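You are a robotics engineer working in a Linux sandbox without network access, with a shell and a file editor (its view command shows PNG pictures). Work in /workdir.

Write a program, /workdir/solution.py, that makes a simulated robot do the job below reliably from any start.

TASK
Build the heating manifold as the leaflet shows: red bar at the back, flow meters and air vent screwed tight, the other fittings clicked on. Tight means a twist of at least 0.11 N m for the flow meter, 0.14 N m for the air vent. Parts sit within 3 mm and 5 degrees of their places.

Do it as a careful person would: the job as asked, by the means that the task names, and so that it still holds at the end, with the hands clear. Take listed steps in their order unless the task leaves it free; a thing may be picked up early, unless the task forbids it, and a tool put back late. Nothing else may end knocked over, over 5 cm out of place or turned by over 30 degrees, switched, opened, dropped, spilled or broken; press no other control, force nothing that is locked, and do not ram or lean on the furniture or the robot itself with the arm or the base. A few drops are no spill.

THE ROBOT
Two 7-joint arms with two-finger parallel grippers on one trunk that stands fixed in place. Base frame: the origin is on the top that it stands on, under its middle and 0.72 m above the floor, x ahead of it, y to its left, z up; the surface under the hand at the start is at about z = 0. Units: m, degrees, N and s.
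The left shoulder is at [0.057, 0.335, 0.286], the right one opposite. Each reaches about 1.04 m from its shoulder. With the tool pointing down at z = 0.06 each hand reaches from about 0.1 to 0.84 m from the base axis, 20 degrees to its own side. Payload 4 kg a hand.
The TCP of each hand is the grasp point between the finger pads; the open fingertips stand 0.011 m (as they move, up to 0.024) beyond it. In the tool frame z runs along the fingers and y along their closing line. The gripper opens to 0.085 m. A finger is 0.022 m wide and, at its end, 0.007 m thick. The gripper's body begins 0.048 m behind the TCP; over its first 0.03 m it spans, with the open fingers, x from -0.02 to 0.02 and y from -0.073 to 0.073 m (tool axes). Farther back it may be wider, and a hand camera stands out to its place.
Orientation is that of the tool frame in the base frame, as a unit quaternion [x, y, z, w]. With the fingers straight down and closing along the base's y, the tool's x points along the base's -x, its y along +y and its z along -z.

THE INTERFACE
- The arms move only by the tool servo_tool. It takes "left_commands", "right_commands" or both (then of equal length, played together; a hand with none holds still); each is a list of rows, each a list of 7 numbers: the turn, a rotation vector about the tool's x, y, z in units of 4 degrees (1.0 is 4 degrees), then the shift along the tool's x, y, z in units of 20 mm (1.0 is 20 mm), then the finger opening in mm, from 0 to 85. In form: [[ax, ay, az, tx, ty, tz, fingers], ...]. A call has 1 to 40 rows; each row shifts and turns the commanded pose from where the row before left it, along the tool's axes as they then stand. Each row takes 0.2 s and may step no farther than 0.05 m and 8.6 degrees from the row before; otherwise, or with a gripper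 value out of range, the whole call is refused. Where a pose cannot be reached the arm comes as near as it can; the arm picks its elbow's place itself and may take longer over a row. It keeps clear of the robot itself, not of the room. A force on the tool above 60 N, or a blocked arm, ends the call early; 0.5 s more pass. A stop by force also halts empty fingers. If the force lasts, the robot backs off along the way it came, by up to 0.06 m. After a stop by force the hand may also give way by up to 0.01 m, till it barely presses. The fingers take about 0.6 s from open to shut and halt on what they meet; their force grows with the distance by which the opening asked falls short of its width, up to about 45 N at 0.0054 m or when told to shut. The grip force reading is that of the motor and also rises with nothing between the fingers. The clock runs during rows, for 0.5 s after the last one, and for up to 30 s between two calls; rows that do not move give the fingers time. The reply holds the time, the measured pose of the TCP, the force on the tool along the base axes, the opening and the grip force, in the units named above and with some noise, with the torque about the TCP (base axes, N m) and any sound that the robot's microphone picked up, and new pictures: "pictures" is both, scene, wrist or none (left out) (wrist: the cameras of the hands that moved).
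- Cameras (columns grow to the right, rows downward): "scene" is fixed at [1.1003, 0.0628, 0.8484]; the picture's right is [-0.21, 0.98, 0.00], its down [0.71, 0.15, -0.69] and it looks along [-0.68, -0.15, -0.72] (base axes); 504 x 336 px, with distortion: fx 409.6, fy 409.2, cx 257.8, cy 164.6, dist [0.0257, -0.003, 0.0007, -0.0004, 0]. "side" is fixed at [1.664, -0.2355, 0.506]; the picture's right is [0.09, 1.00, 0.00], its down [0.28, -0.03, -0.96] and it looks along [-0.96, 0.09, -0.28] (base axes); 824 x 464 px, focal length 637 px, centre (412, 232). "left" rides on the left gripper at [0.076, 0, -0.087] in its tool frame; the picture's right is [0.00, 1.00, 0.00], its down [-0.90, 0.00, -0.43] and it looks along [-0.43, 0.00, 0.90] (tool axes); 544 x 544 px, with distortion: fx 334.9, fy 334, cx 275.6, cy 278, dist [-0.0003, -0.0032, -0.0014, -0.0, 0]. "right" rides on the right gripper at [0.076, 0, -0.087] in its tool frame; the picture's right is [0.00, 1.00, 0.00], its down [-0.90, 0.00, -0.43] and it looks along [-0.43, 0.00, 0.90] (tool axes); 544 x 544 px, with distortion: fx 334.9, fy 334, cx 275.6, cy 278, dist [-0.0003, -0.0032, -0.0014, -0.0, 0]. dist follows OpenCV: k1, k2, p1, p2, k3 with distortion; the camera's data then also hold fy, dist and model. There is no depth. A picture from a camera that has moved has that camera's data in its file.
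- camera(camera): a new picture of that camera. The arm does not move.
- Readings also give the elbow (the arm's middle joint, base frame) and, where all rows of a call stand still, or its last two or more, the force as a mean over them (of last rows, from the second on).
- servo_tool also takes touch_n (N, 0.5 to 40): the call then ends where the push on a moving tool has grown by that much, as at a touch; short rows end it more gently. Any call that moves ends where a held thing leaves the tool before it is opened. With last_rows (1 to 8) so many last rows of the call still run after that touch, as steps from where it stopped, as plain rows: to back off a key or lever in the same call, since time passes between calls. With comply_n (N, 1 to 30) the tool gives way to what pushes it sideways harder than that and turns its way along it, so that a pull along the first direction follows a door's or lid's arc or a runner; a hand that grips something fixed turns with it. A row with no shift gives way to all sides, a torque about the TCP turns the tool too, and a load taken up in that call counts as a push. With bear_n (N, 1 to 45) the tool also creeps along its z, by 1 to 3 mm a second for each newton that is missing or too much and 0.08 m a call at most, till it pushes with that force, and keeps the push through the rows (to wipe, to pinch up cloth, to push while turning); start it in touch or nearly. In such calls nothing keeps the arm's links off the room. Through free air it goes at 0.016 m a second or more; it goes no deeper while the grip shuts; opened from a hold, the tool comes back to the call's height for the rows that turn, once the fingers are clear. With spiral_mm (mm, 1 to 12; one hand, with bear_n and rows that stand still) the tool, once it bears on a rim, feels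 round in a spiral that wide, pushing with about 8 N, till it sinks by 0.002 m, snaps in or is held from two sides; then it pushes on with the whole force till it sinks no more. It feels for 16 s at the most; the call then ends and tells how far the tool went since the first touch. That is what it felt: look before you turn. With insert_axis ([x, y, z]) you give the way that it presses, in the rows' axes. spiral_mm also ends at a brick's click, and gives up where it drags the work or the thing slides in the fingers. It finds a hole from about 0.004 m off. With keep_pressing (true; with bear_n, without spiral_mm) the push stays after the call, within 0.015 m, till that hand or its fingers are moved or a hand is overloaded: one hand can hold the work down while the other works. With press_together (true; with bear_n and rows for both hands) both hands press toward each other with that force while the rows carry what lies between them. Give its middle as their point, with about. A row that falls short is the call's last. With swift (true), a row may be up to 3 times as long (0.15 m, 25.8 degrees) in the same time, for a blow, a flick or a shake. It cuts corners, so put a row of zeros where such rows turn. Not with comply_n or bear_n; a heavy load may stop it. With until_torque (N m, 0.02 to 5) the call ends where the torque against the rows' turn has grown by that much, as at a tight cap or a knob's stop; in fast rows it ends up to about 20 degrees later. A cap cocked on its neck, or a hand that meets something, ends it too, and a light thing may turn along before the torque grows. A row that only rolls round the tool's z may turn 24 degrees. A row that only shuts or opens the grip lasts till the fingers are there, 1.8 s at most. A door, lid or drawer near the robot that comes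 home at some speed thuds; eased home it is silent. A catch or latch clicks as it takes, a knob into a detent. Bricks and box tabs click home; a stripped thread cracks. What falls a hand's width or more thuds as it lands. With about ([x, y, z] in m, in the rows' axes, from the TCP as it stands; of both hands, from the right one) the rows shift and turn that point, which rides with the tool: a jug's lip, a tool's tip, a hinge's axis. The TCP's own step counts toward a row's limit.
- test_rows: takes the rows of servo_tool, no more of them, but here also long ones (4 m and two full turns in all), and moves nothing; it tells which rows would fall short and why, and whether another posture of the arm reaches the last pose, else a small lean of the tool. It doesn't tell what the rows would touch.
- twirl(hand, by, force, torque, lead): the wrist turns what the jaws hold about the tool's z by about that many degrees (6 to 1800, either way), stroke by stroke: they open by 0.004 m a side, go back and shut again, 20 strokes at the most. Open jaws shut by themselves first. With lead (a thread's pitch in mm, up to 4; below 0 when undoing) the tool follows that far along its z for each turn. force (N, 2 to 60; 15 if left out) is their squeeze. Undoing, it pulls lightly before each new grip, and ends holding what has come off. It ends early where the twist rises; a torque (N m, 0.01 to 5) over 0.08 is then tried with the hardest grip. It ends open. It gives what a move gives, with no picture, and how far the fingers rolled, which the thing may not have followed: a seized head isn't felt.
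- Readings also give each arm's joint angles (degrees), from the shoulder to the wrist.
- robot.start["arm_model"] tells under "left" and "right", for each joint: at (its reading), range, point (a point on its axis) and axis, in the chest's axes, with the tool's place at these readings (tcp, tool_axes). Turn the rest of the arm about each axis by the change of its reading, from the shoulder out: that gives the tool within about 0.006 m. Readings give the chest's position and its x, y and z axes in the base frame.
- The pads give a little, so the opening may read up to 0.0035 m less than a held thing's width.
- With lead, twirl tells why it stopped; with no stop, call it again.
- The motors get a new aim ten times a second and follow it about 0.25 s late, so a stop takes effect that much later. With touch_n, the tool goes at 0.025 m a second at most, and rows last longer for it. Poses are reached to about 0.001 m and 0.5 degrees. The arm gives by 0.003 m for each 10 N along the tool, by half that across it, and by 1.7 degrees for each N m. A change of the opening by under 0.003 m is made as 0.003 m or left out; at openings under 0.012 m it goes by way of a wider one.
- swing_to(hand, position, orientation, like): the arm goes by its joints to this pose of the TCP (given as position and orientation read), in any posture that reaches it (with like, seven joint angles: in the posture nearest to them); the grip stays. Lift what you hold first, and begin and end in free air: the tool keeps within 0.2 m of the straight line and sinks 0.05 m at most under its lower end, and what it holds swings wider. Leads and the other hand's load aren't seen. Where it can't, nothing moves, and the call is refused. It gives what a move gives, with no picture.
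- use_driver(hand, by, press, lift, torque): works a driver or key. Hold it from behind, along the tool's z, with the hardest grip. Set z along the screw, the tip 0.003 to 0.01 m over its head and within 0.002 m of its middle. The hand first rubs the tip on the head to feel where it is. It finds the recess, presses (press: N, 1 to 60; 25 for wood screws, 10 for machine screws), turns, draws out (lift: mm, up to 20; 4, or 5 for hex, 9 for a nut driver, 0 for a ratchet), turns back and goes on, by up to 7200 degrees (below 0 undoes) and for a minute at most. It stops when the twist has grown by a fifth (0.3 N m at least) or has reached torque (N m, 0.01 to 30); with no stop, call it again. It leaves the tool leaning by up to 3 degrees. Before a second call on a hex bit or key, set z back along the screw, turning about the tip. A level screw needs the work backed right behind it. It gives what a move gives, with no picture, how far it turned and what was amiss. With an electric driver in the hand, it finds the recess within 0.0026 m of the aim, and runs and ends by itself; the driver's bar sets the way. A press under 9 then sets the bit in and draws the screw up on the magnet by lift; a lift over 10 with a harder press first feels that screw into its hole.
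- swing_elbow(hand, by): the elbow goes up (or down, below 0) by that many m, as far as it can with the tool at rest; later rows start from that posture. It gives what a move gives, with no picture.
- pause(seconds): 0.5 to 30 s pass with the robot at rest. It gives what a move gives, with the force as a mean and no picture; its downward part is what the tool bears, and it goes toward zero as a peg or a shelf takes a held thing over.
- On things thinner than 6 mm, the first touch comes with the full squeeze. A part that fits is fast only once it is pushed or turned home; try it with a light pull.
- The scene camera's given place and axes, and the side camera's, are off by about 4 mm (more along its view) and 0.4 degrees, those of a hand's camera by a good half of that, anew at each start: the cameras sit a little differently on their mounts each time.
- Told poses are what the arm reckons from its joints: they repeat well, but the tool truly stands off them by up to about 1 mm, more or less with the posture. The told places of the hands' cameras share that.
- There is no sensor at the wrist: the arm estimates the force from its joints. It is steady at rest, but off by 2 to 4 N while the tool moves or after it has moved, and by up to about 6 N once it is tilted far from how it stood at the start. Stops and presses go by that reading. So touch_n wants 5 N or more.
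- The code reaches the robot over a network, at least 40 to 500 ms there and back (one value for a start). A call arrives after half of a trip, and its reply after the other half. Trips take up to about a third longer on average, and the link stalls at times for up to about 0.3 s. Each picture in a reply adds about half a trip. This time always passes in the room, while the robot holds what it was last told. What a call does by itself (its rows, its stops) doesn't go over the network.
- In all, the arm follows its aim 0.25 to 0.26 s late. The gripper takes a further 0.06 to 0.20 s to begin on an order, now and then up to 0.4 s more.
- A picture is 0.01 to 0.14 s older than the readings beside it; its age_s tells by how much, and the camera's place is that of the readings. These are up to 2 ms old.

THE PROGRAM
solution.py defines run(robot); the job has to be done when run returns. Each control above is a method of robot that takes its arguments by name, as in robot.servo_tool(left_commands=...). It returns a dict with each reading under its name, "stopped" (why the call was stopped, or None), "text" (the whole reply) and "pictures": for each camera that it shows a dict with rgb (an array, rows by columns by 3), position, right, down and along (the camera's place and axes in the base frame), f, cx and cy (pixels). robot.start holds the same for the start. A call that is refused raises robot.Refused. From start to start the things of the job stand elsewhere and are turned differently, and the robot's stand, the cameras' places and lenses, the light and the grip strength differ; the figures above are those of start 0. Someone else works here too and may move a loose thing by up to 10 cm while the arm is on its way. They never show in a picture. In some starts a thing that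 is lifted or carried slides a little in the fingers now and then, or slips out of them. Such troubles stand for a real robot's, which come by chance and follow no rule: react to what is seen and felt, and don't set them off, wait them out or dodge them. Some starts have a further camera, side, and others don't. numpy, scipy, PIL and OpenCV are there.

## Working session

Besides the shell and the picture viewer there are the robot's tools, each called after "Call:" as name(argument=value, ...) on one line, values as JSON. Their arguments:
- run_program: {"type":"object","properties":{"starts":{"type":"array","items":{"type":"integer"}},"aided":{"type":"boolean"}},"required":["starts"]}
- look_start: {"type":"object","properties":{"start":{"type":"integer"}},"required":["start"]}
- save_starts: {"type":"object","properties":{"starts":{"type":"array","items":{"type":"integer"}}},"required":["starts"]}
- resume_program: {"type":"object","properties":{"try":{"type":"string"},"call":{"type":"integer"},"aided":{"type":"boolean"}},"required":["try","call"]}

Start 0 reads:
time: 0.0
left_position: [0.4163, 0.1955, 0.3518]
left_orientation: [0.0, 1.0, 0.0, 0.0]
left_contact_force: [0.0, 0.0, 0.0]
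left_torque: [0.0, 0.0, 0.0]
left_finger_gap: 0.0853
left_grasp_force: 0.1
left_joint angles: [-29.8, 23.4, -74.1, 86.3, 22.5, 87.2, 135.8]
left_elbow: [0.196, 0.419, 0.6741]
right_position: [0.4225, -0.1812, 0.3054]
right_orientation: [0.001, 1.0, 0.001, 0.0]
right_contact_force: [0.0, 0.0, 0.0]
right_torque: [0.0, 0.0, 0.0]
right_finger_gap: 0.0853
right_grasp_force: 0.0
right_joint angles: [-17.6, 19.7, -54.3, 91.7, 16.2, 77.0, 141.1]
right_elbow: [0.1878, -0.379, 0.684]
chest position: [0.0001, -0.0001, 0.2857]
chest axes: [[1.0, -0.0002, 0.0], [0.0002, 1.0, 0.0], [0.0, 0.0, 1.0]]
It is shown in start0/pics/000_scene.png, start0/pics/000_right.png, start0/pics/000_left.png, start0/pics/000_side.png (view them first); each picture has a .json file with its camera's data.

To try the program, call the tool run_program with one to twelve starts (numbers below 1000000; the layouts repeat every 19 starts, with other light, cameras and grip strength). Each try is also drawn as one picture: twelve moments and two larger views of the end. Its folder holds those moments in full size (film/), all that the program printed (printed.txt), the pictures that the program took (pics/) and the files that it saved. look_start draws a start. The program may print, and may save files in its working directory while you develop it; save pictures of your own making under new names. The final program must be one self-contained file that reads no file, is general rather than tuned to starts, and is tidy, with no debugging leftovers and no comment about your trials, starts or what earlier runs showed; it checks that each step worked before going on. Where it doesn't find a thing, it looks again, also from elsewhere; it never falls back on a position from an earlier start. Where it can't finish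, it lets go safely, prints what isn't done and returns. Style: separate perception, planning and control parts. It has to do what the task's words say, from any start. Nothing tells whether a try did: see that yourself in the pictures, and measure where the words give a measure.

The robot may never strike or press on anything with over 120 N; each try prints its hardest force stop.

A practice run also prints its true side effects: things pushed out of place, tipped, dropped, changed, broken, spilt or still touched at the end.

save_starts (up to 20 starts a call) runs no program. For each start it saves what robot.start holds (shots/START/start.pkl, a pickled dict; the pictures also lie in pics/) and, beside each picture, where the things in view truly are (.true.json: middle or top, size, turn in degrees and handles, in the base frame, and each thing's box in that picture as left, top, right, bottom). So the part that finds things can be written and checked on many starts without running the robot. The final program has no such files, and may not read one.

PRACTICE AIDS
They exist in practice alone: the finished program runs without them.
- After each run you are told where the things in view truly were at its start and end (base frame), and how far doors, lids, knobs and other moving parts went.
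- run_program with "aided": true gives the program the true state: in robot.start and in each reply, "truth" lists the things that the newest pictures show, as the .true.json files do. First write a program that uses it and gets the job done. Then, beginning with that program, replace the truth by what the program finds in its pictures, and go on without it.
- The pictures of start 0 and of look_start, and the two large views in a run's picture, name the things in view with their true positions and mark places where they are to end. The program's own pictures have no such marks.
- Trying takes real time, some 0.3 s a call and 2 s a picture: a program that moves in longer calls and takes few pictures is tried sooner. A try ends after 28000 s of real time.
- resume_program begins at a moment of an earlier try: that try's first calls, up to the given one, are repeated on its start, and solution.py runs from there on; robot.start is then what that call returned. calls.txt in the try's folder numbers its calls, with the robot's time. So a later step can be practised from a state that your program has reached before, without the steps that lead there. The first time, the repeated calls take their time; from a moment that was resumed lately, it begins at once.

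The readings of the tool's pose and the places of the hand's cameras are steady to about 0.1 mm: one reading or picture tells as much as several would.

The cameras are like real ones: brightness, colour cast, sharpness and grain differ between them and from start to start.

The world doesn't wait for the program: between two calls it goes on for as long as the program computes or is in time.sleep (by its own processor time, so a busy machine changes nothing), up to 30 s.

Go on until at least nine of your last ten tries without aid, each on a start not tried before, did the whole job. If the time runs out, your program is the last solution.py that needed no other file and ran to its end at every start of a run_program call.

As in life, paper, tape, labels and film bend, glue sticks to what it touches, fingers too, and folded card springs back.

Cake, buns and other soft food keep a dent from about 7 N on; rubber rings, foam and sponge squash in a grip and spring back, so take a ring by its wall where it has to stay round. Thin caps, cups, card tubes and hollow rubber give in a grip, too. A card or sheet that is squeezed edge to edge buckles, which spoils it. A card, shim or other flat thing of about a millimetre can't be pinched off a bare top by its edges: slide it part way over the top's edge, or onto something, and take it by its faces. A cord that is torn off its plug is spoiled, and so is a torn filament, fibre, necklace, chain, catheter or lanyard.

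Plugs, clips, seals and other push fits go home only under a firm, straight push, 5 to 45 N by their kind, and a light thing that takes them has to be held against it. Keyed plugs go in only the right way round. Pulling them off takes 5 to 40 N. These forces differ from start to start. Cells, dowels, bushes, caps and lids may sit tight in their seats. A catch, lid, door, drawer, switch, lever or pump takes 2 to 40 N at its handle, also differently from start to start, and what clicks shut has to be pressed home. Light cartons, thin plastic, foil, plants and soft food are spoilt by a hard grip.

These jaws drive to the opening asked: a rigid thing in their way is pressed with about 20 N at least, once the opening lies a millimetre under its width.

```bash
cd /workdir; ls -laR . | head -50; cat start0/pics/*.json; nproc; free -g; python3 -V; python3 -c "import cv2, scipy, numpy; print(cv2.__version__, scipy.__version__, numpy.__version__)"; pip list 2>/dev/null
```

```text
.:
total 16
drwxr-xr-x  4 agent agent 4096 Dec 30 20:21 .
drwxr-xr-x 22 root  root  4096 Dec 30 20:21 ..
drwxr-xr-x  2 agent agent 4096 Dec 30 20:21 pics
drwxr-xr-x  3 agent agent 4096 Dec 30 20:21 start0

./pics:
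total 8
drwxr-xr-x 2 agent agent 4096 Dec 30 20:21 .
drwxr-xr-x 4 agent agent 4096 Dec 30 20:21 ..

./start0:
total 12
drwxr-xr-x 3 agent agent 4096 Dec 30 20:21 .
drwxr-xr-x 4 agent agent 4096 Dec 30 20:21 ..
drwxr-xr-x 2 agent agent 4096 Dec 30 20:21 pics

./start0/pics:
total 1716
drwxr-xr-x 2 agent agent   4096 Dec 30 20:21 .
drwxr-xr-x 3 agent agent   4096 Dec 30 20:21 ..
-rw-r--r-- 1 agent agent    271 Jan  1  1970 000_left.json
-rw-r--r-- 1 agent agent 392555 Jan  1  1970 000_left.png
-rw-r--r-- 1 agent agent    274 Jan  1  1970 000_right.json
-rw-r--r-- 1 agent agent 403851 Jan  1  1970 000_right.png
-rw-r--r-- 1 agent agent    275 Jan  1  1970 000_scene.json
-rw-r--r-- 1 agent agent 298246 Jan  1  1970 000_scene.png
-rw-r--r-- 1 agent agent    195 Jan  1  1970 000_side.json
-rw-r--r-- 1 agent agent 631763 Jan  1  1970 000_side.png
{"position": [0.3409, 0.1958, 0.4375], "right": [-0.0013, 1.0, -0.0009], "down": [0.9029, 0.0015, 0.43], "along": [0.43, -0.0002, -0.9029], "f": 334.9, "cx": 275.6, "cy": 278.0, "fy": 334.0, "dist": [-0.0003, -0.0032, -0.0014, -0.0, 0], "model": "radial", "age_s": 0.046}{"position": [0.3456, -0.1815, 0.3925], "right": [-0.0005, 1.0, 0.0006], "down": [0.9032, 0.0002, 0.4293], "along": [0.4293, 0.0007, -0.9032], "f": 334.9, "cx": 275.6, "cy": 278.0, "fy": 334.0, "dist": [-0.0003, -0.0032, -0.0014, -0.0, 0], "model": "radial", "age_s": 0.045}{"position": [1.1003, 0.0628, 0.8484], "right": [-0.2115, 0.9774, 0.0], "down": [0.7056, 0.1527, -0.692], "along": [-0.6763, -0.1464, -0.7219], "f": 409.6, "cx": 257.8, "cy": 164.6, "fy": 409.2, "dist": [0.0257, -0.003, 0.0007, -0.0004, 0], "model": "radial", "age_s": 0.015}{"position": [1.664, -0.2355, 0.506], "right": [0.0899, 0.996, 0.0], "down": [0.2809, -0.0254, -0.9594], "along": [-0.9555, 0.0862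, -0.2821], "f": 637.4, "cx": 412.0, "cy": 232.0, "age_s": 0.046}2
               total        used        free      shared  buff/cache   available
Mem:               3           0           3           0           0           3
Swap:              0           0           0
Python 3.13.15
4.12.0 1.16.1 2.3.5
```

View /workdir/start0/pics/000_scene.png

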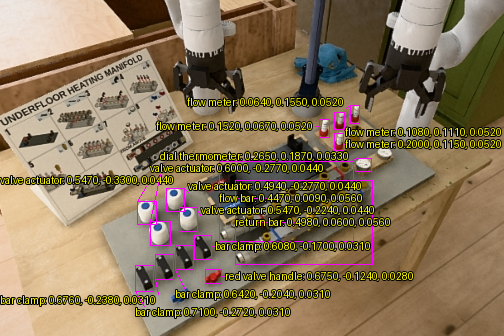

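View /workdir/start0/pics/000_right.png

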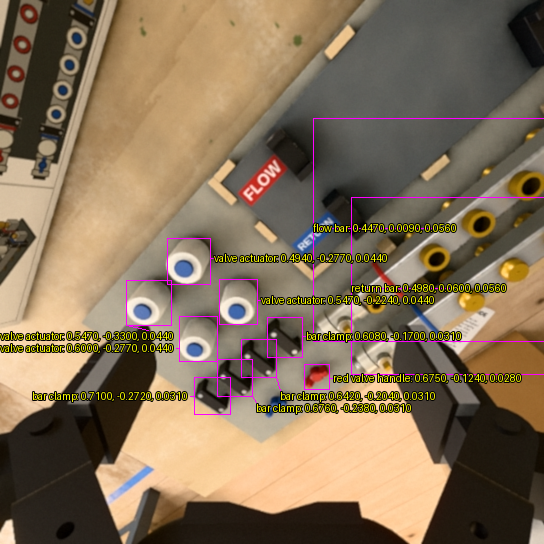

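View /workdir/start0/pics/000_left.png

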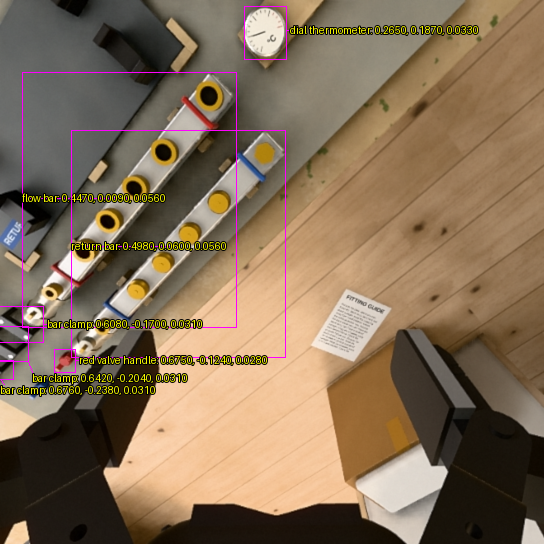

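View /workdir/start0/pics/000_side.png

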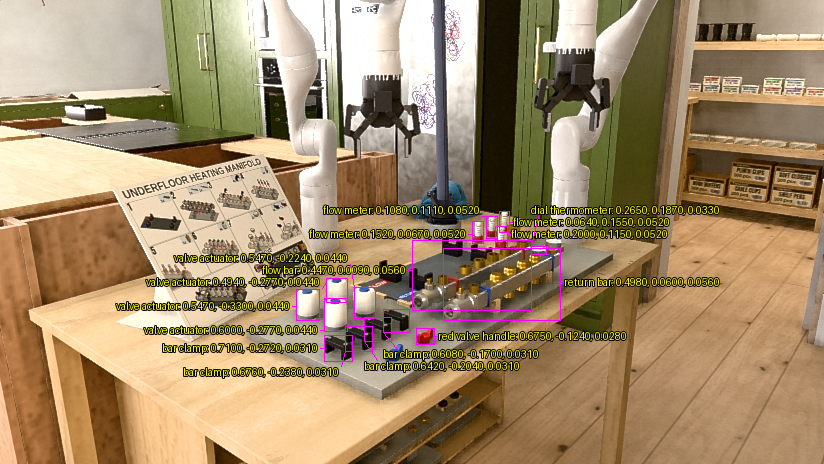

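Call:
save_starts(starts=[0,1,2,3,4,5,6,7,8,9,10,11,12,13,14,15,16,17,18])

```text
shots/0: start.pkl, pics/000_scene.true.json, pics/000_right.true.json, pics/000_left.true.json, pics/000_side.true.json
shots/1: start.pkl, pics/000_scene.true.json, pics/000_right.true.json, pics/000_left.true.json, pics/000_side.true.json
shots/2: start.pkl, pics/000_scene.true.json, pics/000_right.true.json, pics/000_left.true.json, pics/000_side.true.json
shots/3: start.pkl, pics/000_scene.true.json, pics/000_right.true.json, pics/000_left.true.json, pics/000_side.true.json
shots/4: start.pkl, pics/000_scene.true.json, pics/000_right.true.json, pics/000_left.true.json, pics/000_side.true.json
shots/5: start.pkl, pics/000_scene.true.json, pics/000_right.true.json, pics/000_left.true.json, pics/000_side.true.json
shots/6: start.pkl, pics/000_scene.true.json, pics/000_right.true.json, pics/000_left.true.json, pics/000_side.true.json
shots/7: start.pkl, pics/000_scene.true.json, pics/000_right.true.json, pics/000_left.true.json, pics/000_side.true.json
shots/8: start.pkl, pics/000_scene.true.json, pics/000_right.true.json, pics/000_left.true.json, pics/000_side.true.json
shots/9: start.pkl, pics/000_scene.true.json, pics/000_right.true.json, pics/000_left.true.json, pics/000_side.true.json
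shots/10: start.pkl, pics/000_scene.true.json, pics/000_right.true.json, pics/000_left.true.json, pics/000_side.true.json
start 11: the simulator could not run this start; take another
shots/12: start.pkl, pics/000_scene.true.json, pics/000_right.true.json, pics/000_left.true.json, pics/000_side.true.json
shots/13: start.pkl, pics/000_scene.true.json, pics/000_right.true.json, pics/000_left.true.json, pics/000_side.true.json
shots/14: start.pkl, pics/000_scene.true.json, pics/000_right.true.json, pics/000_left.true.json, pics/000_side.true.json
shots/15: start.pkl, pics/000_scene.true.json, pics/000_right.true.json, pics/000_left.true.json, pics/000_side.true.json
shots/16: start.pkl, pics/000_scene.true.json, pics/000_right.true.json, pics/000_left.true.json, pics/000_side.true.json
shots/17: start.pkl, pics/000_scene.true.json, pics/000_right.true.json, pics/000_left.true.json, pics/000_side.true.json
shots/18: start.pkl, pics/000_scene.true.json, pics/000_right.true.json, pics/000_left.true.json, pics/000_side.true.json
```

```bash
cd /workdir; ls shots/0 shots/0/pics; for c in scene right left side; do echo $c; cat shots/0/pics/000_$c.true.json; echo; done; python3 -c "
import pickle
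s=pickle.load(open('shots/0/start.pkl','rb'))
for k,v in s.items():
    if k!='pictures': print(k, v)
print({k:{kk:(vv if kk!='rgb' else vv.shape) for kk,vv in v.items()} for k,v in s['pictures'].items()})
"
```

```text
shots/0:
pics
start.pkl

shots/0/pics:
000_left.json
000_left.png
000_left.true.json
000_right.json
000_right.png
000_right.true.json
000_scene.json
000_scene.png
000_scene.true.json
000_side.json
000_side.png
000_side.true.json
scene
{"time_s": 0.0, "things": [{"name": "flow bar", "centre": [0.447, 0.009, 0.056], "size": [0.389, 0.038, 0.068], "yaw": 135.0, "tilt": 0, "foot_top_z": [0.022, 0.09], "box": [219, 161, 353, 241]}, {"name": "return bar", "centre": [0.498, 0.06, 0.056], "size": [0.389, 0.038, 0.068], "yaw": 135.0, "tilt": 0, "foot_top_z": [0.022, 0.09], "box": [235, 180, 372, 264]}, {"name": "bar clamp", "centre": [0.608, -0.17, 0.031], "size": [0.018, 0.048, 0.026], "yaw": 135.0, "tilt": 0, "foot_top_z": [0.018, 0.044], "box": [194, 235, 211, 259]}, {"name": "bar clamp", "centre": [0.642, -0.204, 0.031], "size": [0.018, 0.048, 0.026], "yaw": 135.0, "tilt": 0, "foot_top_z": [0.018, 0.044], "box": [175, 245, 193, 269]}, {"name": "bar clamp", "centre": [0.676, -0.238, 0.031], "size": [0.018, 0.048, 0.026], "yaw": 135.0, "tilt": 0, "foot_top_z": [0.018, 0.044], "box": [155, 254, 173, 279]}, {"name": "bar clamp", "centre": [0.71, -0.272, 0.031], "size": [0.018, 0.048, 0.026], "yaw": 135.0, "tilt": 0, "foot_top_z": [0.018, 0.044], "box": [135, 265, 153, 291]}, {"name": "flow meter", "centre": [0.152, 0.067, 0.052], "size": [0.028, 0.028, 0.064], "yaw": 135.0, "tilt": 0, "foot_top_z": [0.02, 0.084], "box": [319, 119, 329, 137]}, {"name": "valve actuator", "centre": [0.494, -0.277, 0.044], "size": [0.04, 0.04, 0.052], "yaw": 135.0, "tilt": 0, "foot_top_z":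 [0.018, 0.07], "box": [166, 188, 184, 211]}, {"name": "flow meter", "centre": [0.108, 0.111, 0.052], "size": [0.028, 0.028, 0.064], "yaw": 135.0, "tilt": 0, "foot_top_z": [0.02, 0.084], "box": [334, 112, 344, 129]}, {"name": "valve actuator", "centre": [0.547, -0.33, 0.044], "size": [0.04, 0.04, 0.052], "yaw": 135.0, "tilt": 0, "foot_top_z": [0.018, 0.07], "box": [137, 201, 156, 224]}, {"name": "flow meter", "centre": [0.064, 0.155, 0.052], "size": [0.028, 0.028, 0.064], "yaw": 135.0, "tilt": 0, "foot_top_z": [0.02, 0.084], "box": [350, 105, 359, 123]}, {"name": "valve actuator", "centre": [0.547, -0.224, 0.044], "size": [0.04, 0.04, 0.052], "yaw": 135.0, "tilt": 0, "foot_top_z": [0.018, 0.07], "box": [179, 207, 197, 231]}, {"name": "flow meter", "centre": [0.2, 0.115, 0.052], "size": [0.028, 0.028, 0.064], "yaw": 135.0, "tilt": 0, "foot_top_z": [0.02, 0.084], "box": [334, 133, 343, 150]}, {"name": "valve actuator", "centre": [0.6, -0.277, 0.044], "size": [0.04, 0.04, 0.052], "yaw": 135.0, "tilt": 0, "foot_top_z": [0.018, 0.07], "box": [150, 221, 170, 245]}, {"name": "dial thermometer", "centre": [0.265, 0.187, 0.033], "size": [0.04, 0.04, 0.026], "yaw": 135.0, "tilt": 0, "foot_top_z": [0.02, 0.046], "box": [355, 158, 371, 171]}, {"name": "red valve handle", "centre": [0.675, -0.124, 0.028], "size": [0.038, 0.016, 0.02], "yaw": 135.0, "tilt": 0, "foot_top_z": [0.018, 0.038], "box": [205, 269, 221, 283]}]}
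right
{"time_s": 0.0, "things": [{"name": "flow bar", "centre": [0.447, 0.009, 0.056], "size": [0.389, 0.038, 0.068], "yaw": 135.0, "tilt": 0, "foot_top_z": [0.022, 0.09], "box": [313, 118, 556, 341]}, {"name": "return bar", "centre": [0.498, 0.06, 0.056], "size": [0.389, 0.038, 0.068], "yaw": 135.0, "tilt": 0, "foot_top_z": [0.022, 0.09], "box": [351, 197, 556, 374]}, {"name": "bar clamp", "centre": [0.608, -0.17, 0.031], "size": [0.018, 0.048, 0.026], "yaw": 135.0, "tilt": 0, "foot_top_z": [0.018, 0.044], "box": [267, 317, 302, 357]}, {"name": "bar clamp", "centre": [0.642, -0.204, 0.031], "size": [0.018, 0.048, 0.026], "yaw": 135.0, "tilt": 0, "foot_top_z": [0.018, 0.044], "box": [241, 339, 276, 377]}, {"name": "bar clamp", "centre": [0.676, -0.238, 0.031], "size": [0.018, 0.048, 0.026], "yaw": 135.0, "tilt": 0, "foot_top_z": [0.018, 0.044], "box": [217, 359, 252, 396]}, {"name": "bar clamp", "centre": [0.71, -0.272, 0.031], "size": [0.018, 0.048, 0.026], "yaw": 135.0, "tilt": 0, "foot_top_z": [0.018, 0.044], "box": [194, 377, 230, 414]}, {"name": "flow meter", "centre": [0.152, 0.067, 0.052], "size": [0.028, 0.028, 0.064], "yaw": 135.0, "tilt": 0, "foot_top_z": [0.02, 0.084]}, {"name": "valve actuator", "centre": [0.494, -0.277, 0.044], "size": [0.04, 0.04, 0.052], "yaw": 135.0, "tilt": 0, "foot_top_z": [0.018, 0.07], "box": [167, 238, 210, 284]}, {"name": "flow meter", "centre": [0.108, 0.111, 0.052], "size": [0.028, 0.028, 0.064], "yaw": 135.0, "tilt": 0, "foot_top_z": [0.02, 0.084]}, {"name": "valve actuator", "centre": [0.547, -0.33, 0.044], "size": [0.04, 0.04, 0.052], "yaw": 135.0, "tilt": 0, "foot_top_z": [0.018, 0.07], "box": [126, 280, 171, 325]}, {"name": "flow meter", "centre": [0.064, 0.155, 0.052], "size": [0.028, 0.028, 0.064], "yaw": 135.0, "tilt": 0,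 "foot_top_z": [0.02, 0.084]}, {"name": "valve actuator", "centre": [0.547, -0.224, 0.044], "size": [0.04, 0.04, 0.052], "yaw": 135.0, "tilt": 0, "foot_top_z": [0.018, 0.07], "box": [219, 279, 257, 324]}, {"name": "flow meter", "centre": [0.2, 0.115, 0.052], "size": [0.028, 0.028, 0.064], "yaw": 135.0, "tilt": 0, "foot_top_z": [0.02, 0.084]}, {"name": "valve actuator", "centre": [0.6, -0.277, 0.044], "size": [0.04, 0.04, 0.052], "yaw": 135.0, "tilt": 0, "foot_top_z": [0.018, 0.07], "box": [179, 316, 217, 361]}, {"name": "dial thermometer", "centre": [0.265, 0.187, 0.033], "size": [0.04, 0.04, 0.026], "yaw": 135.0, "tilt": 0, "foot_top_z": [0.02, 0.046]}, {"name": "red valve handle", "centre": [0.675, -0.124, 0.028], "size": [0.038, 0.016, 0.02], "yaw": 135.0, "tilt": 0, "foot_top_z": [0.018, 0.038], "box": [304, 364, 329, 389]}]}
left
{"time_s": 0.0, "things": [{"name": "flow bar", "centre": [0.447, 0.009, 0.056], "size": [0.389, 0.038, 0.068], "yaw": 135.0, "tilt": 0, "foot_top_z": [0.022, 0.09], "box": [22, 72, 236, 327]}, {"name": "return bar", "centre": [0.498, 0.06, 0.056], "size": [0.389, 0.038, 0.068], "yaw": 135.0, "tilt": 0, "foot_top_z": [0.022, 0.09], "box": [71, 130, 285, 357]}, {"name": "bar clamp", "centre": [0.608, -0.17, 0.031], "size": [0.018, 0.048, 0.026], "yaw": 135.0, "tilt": 0, "foot_top_z": [0.018, 0.044], "box": [-4, 306, 43, 342]}, {"name": "bar clamp", "centre": [0.642, -0.204, 0.031], "size": [0.018, 0.048, 0.026], "yaw": 135.0, "tilt": 0, "foot_top_z": [0.018, 0.044], "box": [-4, 326, 28, 361]}, {"name": "bar clamp", "centre": [0.676, -0.238, 0.031], "size": [0.018, 0.048, 0.026], "yaw": 135.0, "tilt": 0, "foot_top_z": [0.018, 0.044], "box": [-4, 360, 13, 379]}, {"name": "bar clamp", "centre": [0.71, -0.272, 0.031], "size": [0.018, 0.048, 0.026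], "yaw": 135.0, "tilt": 0, "foot_top_z": [0.018, 0.044]}, {"name": "flow meter", "centre": [0.152, 0.067, 0.052], "size": [0.028, 0.028, 0.064], "yaw": 135.0, "tilt": 0, "foot_top_z": [0.02, 0.084]}, {"name": "valve actuator", "centre": [0.494, -0.277, 0.044], "size": [0.04, 0.04, 0.052], "yaw": 135.0, "tilt": 0, "foot_top_z": [0.018, 0.07]}, {"name": "flow meter", "centre": [0.108, 0.111, 0.052], "size": [0.028, 0.028, 0.064], "yaw": 135.0, "tilt": 0, "foot_top_z": [0.02, 0.084]}, {"name": "valve actuator", "centre": [0.547, -0.33, 0.044], "size": [0.04, 0.04, 0.052], "yaw": 135.0, "tilt": 0, "foot_top_z": [0.018, 0.07]}, {"name": "flow meter", "centre": [0.064, 0.155, 0.052], "size": [0.028, 0.028, 0.064], "yaw": 135.0, "tilt": 0, "foot_top_z": [0.02, 0.084]}, {"name": "valve actuator", "centre": [0.547, -0.224, 0.044], "size": [0.04, 0.04, 0.052], "yaw": 135.0, "tilt": 0, "foot_top_z": [0.018, 0.07]}, {"name": "flow meter", "centre": [0.2, 0.115, 0.052], "size": [0.028, 0.028, 0.064], "yaw": 135.0, "tilt": 0, "foot_top_z": [0.02, 0.084]}, {"name": "valve actuator", "centre": [0.6, -0.277, 0.044], "size": [0.04, 0.04, 0.052], "yaw": 135.0, "tilt": 0, "foot_top_z": [0.018, 0.07]}, {"name": "dial thermometer", "centre": [0.265, 0.187, 0.033], "size": [0.04, 0.04, 0.026], "yaw": 135.0, "tilt": 0, "foot_top_z": [0.02, 0.046], "box": [244, 6, 286, 59]}, {"name": "red valve handle", "centre": [0.675, -0.124, 0.028], "size": [0.038, 0.016, 0.02], "yaw": 135.0, "tilt": 0, "foot_top_z": [0.018, 0.038], "box": [54, 349, 75, 372]}]}
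side
{"time_s": 0.0, "things": [{"name": "flow bar", "centre": [0.447, 0.009, 0.056], "size": [0.389, 0.038, 0.068], "yaw": 135.0, "tilt": 0, "foot_top_z": [0.022, 0.09], "box": [412, 240, 531, 310]}, {"name": "return bar", "centre": [0.498, 0.06, 0.056], "size": [0.389, 0.038, 0.068], "yaw": 135.0, "tilt": 0, "foot_top_z": [0.022, 0.09], "box": [443, 248, 560, 320]}, {"name": "bar clamp", "centre": [0.608, -0.17, 0.031], "size": [0.018, 0.048, 0.026], "yaw": 135.0, "tilt": 0, "foot_top_z": [0.018, 0.044], "box": [383, 309, 409, 332]}, {"name": "bar clamp", "centre": [0.642, -0.204, 0.031], "size": [0.018, 0.048, 0.026], "yaw": 135.0, "tilt": 0, "foot_top_z": [0.018, 0.044], "box": [364, 317, 391, 341]}, {"name": "bar clamp", "centre": [0.676, -0.238, 0.031], "size": [0.018, 0.048, 0.026], "yaw": 135.0, "tilt": 0, "foot_top_z": [0.018, 0.044], "box": [345, 326, 372, 351]}, {"name": "bar clamp", "centre": [0.71, -0.272, 0.031], "size": [0.018, 0.048, 0.026], "yaw": 135.0, "tilt": 0, "foot_top_z": [0.018, 0.044], "box": [324, 335, 352, 361]}, {"name": "flow meter", "centre": [0.152, 0.067, 0.052], "size": [0.028, 0.028, 0.064], "yaw": 135.0, "tilt": 0, "foot_top_z": [0.02, 0.084], "box": [472, 221, 483, 243]}, {"name": "valve actuator", "centre": [0.494, -0.277, 0.044], "size": [0.04, 0.04, 0.052], "yaw": 135.0, "tilt": 0, "foot_top_z": [0.018, 0.07], "box": [326, 278, 347, 302]}, {"name": "flow meter", "centre": [0.108, 0.111, 0.052], "size": [0.028, 0.028, 0.064], "yaw": 135.0, "tilt": 0, "foot_top_z": [0.02, 0.084], "box": [486, 216, 497, 238]}, {"name": "valve actuator", "centre": [0.547, -0.33, 0.044], "size": [0.04, 0.04, 0.052], "yaw": 135.0, "tilt": 0, "foot_top_z": [0.018, 0.07], "box": [296, 289, 319, 320]}, {"name": "flow meter", "centre": [0.064, 0.155, 0.052],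 "size": [0.028, 0.028, 0.064], "yaw": 135.0, "tilt": 0, "foot_top_z": [0.02, 0.084], "box": [499, 211, 509, 232]}, {"name": "valve actuator", "centre": [0.547, -0.224, 0.044], "size": [0.04, 0.04, 0.052], "yaw": 135.0, "tilt": 0, "foot_top_z": [0.018, 0.07], "box": [354, 287, 375, 318]}, {"name": "flow meter", "centre": [0.2, 0.115, 0.052], "size": [0.028, 0.028, 0.064], "yaw": 135.0, "tilt": 0, "foot_top_z": [0.02, 0.084], "box": [495, 226, 507, 248]}, {"name": "valve actuator", "centre": [0.6, -0.277, 0.044], "size": [0.04, 0.04, 0.052], "yaw": 135.0, "tilt": 0, "foot_top_z": [0.018, 0.07], "box": [324, 298, 347, 331]}, {"name": "dial thermometer", "centre": [0.265, 0.187, 0.033], "size": [0.04, 0.04, 0.026], "yaw": 135.0, "tilt": 0, "foot_top_z": [0.02, 0.046], "box": [531, 246, 546, 254]}, {"name": "red valve handle", "centre": [0.675, -0.124, 0.028], "size": [0.038, 0.016, 0.02], "yaw": 135.0, "tilt": 0, "foot_top_z": [0.018, 0.038], "box": [416, 328, 434, 344]}]}
stopped None
text time: 0.0
left_position: [0.4163, 0.1955, 0.3518]
left_orientation: [0.0, 1.0, 0.0, 0.0]
left_contact_force: [0.0, 0.0, 0.0]
left_torque: [0.0, 0.0, 0.0]
left_finger_gap: 0.0853
left_grasp_force: 0.1
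left_joint angles: [-29.8, 23.4, -74.1, 86.3, 22.5, 87.2, 135.8]
left_elbow: [0.196, 0.419, 0.6741]
right_position: [0.4225, -0.1812, 0.3054]
right_orientation: [0.001, 1.0, 0.001, 0.0]
right_contact_force: [0.0, 0.0, 0.0]
right_torque: [0.0, 0.0, 0.0]
right_finger_gap: 0.0853
right_grasp_force: 0.0
right_joint angles: [-17.6, 19.7, -54.3, 91.7, 16.2, 77.0, 141.1]
right_elbow: [0.1878, -0.379, 0.684]
chest position: [0.0001, -0.0001, 0.2857]
chest axes: [[1.0, -0.0002, 0.0], [0.0002, 1.0, 0.0], [0.0, 0.0, 1.0]]
time 0.0
left_position [0.4163, 0.1955, 0.3518]
left_orientation [0.0, 1.0, 0.0, 0.0]
left_contact_force [0.0, 0.0, 0.0]
left_torque [0.0, 0.0, 0.0]
left_finger_gap 0.0853
left_grasp_force 0.1
left_joint angles [-29.8, 23.4, -74.1, 86.3, 22.5, 87.2, 135.8]
left_elbow [0.196, 0.419, 0.6741]
right_position [0.4225, -0.1812, 0.3054]
right_orientation [0.001, 1.0, 0.001, 0.0]
right_contact_force [0.0, 0.0, 0.0]
right_torque [0.0, 0.0, 0.0]
right_finger_gap 0.0853
right_grasp_force 0.0
right_joint angles [-17.6, 19.7, -54.3, 91.7, 16.2, 77.0, 141.1]
right_elbow [0.1878, -0.379, 0.684]
chest position [0.0001, -0.0001, 0.2857]
chest axes [[1.0, -0.0002, 0.0], [0.0002, 1.0, 0.0], [0.0, 0.0, 1.0]]
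arm_model {'left': {'at': [-29.78, 23.44, -74.14, 86.31, 22.52, 87.17, 135.81], 'range': [[-175.0, 175.0], [-126.0, 126.0], [-175.0, 175.0], [2.0, 145.0], [-175.0, 175.0], [-117.0, 117.0], [-175.0, 175.0]], 'point': [[0.06, 0.33, -0.1283], [0.0573, 0.3347, 0.0], [0.1268, 0.3818, 0.1931], [0.1954, 0.419, 0.3885], [0.3407, 0.2696, 0.3806], [0.4164, 0.1958, 0.3754], [0.4163, 0.1956, 0.208]], 'axis': [[0.0, 0.0, -1.0], [-0.4967, 0.8679, 0.0], [0.3453, 0.1976, 0.9175], [0.6302, 0.6755, -0.3827], [0.7162, -0.6962, -0.0494], [0.697, 0.7171, -0.0001], [-0.0001, 0.0, -1.0]], 'slides': [False, False, False, False, False, False, False], 'tcp': [0.4163, 0.1956, 0.0659], 'tool_axes': [[-1.0, -0.0001, 0.0001], [-0.0001, 1.0, 0.0], [-0.0001, 0.0, -1.0]]}, 'right': {'at': [-17.57, 19.68, -54.34, 91.74, 16.22, 76.98, 141.08], 'range': [[-175.0, 175.0], [-126.0, 126.0], [-175.0, 175.0], [2.0, 145.0], [-175.0, 175.0], [-117.0, 117.0], [-175.0, 175.0]], 'point': [[0.06, -0.33, -0.1283], [0.0584, -0.3351, 0.0], [0.124, -0.3626, 0.1981], [0.188, -0.379, 0.398], [0.3426, -0.2464, 0.3529], [0.4228, -0.1815, 0.329], [0.4226, -0.1811, 0.1616]], 'axis': [[0.0, 0.0, 1.0], [0.3019, 0.9533, 0.0], [-0.321, 0.1017, -0.9416], [-0.5534, 0.7867, 0.2736], [-0.7585, -0.6117, 0.2248], [-0.6275, 0.7786, 0.0015], [0.0006, -0.0015, 1.0]], 'slides': [False, False, False, False, False, False, False], 'tcp': [0.4225, -0.1809, 0.0195], 'tool_axes': [[-1.0, 0.0009, 0.0006], [0.0009, 1.0, 0.0015], [-0.0006, 0.0015, -1.0]]}}
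{'scene': {'position': array([1.1003, 0.0628, 0.8484]), 'right': array([-0.2115,  0.9774,  0.    ]), 'down': array([ 0.7056,  0.1527, -0.692 ]), 'along': array([-0.6763, -0.1464, -0.7219]), 'f': 409.6, 'cx': 257.8, 'cy': 164.6, 'fy': 409.2, 'dist': array([ 0.0257, -0.003 ,  0.0007, -0.0004,  0.    ]), 'model': 'radial', 'age_s': 0.015, 'rgb': (336, 504, 3)}, 'right': {'position': array([ 0.3456, -0.1815,  0.3925]), 'right': array([-5.e-04,  1.e+00,  6.e-04]), 'down': array([9.032e-01, 2.000e-04, 4.293e-01]), 'along': array([ 4.293e-01,  7.000e-04, -9.032e-01]), 'f': 334.9, 'cx': 275.6, 'cy': 278.0, 'fy': 334.0, 'dist': array([-0.0003, -0.0032, -0.0014, -0.    ,  0.    ]), 'model': 'radial', 'age_s': 0.045, 'rgb': (544, 544, 3)}, 'left': {'position': array([0.3409, 0.1958, 0.4375]), 'right': array([-1.3e-03,  1.0e+00, -9.0e-04]), 'down': array([0.9029, 0.0015, 0.43  ]), 'along': array([ 4.300e-01, -2.000e-04, -9.029e-01]), 'f': 334.9, 'cx': 275.6, 'cy': 278.0, 'fy': 334.0, 'dist': array([-0.0003, -0.0032, -0.0014, -0.    ,  0.    ]), 'model': 'radial', 'age_s': 0.046, 'rgb': (544, 544, 3)}, 'side': {'position': array([ 1.664 , -0.2355,  0.506 ]), 'right': array([0.0899, 0.996 , 0.    ]), 'down': array([ 0.2809, -0.0254, -0.9594]), 'along': array([-0.9555,  0.0862, -0.2821]), 'f': 637.4, 'cx': 412.0, 'cy': 232.0, 'age_s': 0.046, 'rgb': (464, 824, 3)}}
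```

```bash
cd /workdir; mkdir -p v; cat > sheet.py <<'E'
import cv2, numpy as np, sys
def sheet(paths, out, cols, scale=1.0, labels=None):
    ims=[]
    for i,p in enumerate(paths):
        im=cv2.imread(p) if isinstance(p,str) else p
        if im is None: continue
        im=cv2.resize(im,None,fx=scale,fy=scale,interpolation=cv2.INTER_AREA if scale<1 else cv2.INTER_CUBIC)
        if labels: cv2.putText(im,str(labels[i]),(4,16),cv2.FONT_HERSHEY_SIMPLEX,0.55,(0,255,255),2)
        ims.append(im)
    h=max(i.shape[0] for i in ims); w=max(i.shape[1] for i in ims)
    rows=(len(ims)+cols-1)//cols
    o=np.zeros((rows*h,cols*w,3),np.uint8)
    for k,im in enumerate(ims):
        r,c=divmod(k,cols); o[r*h:r*h+im.shape[0],c*w:c*w+im.shape[1]]=im
    cv2.imwrite(out,o)
E
python3 -c "
from sheet import *
S=[s for s in range(19) if s!=11]
sheet([f'shots/{s}/pics/000_scene.png' for s in S[:9]],'v/a.png',3,1.0,S[:9])
sheet([f'shots/{s}/pics/000_scene.png' for s in S[9:]],'v/b.png',3,1.0,S[9:])
"
```

```text
(no output)
```

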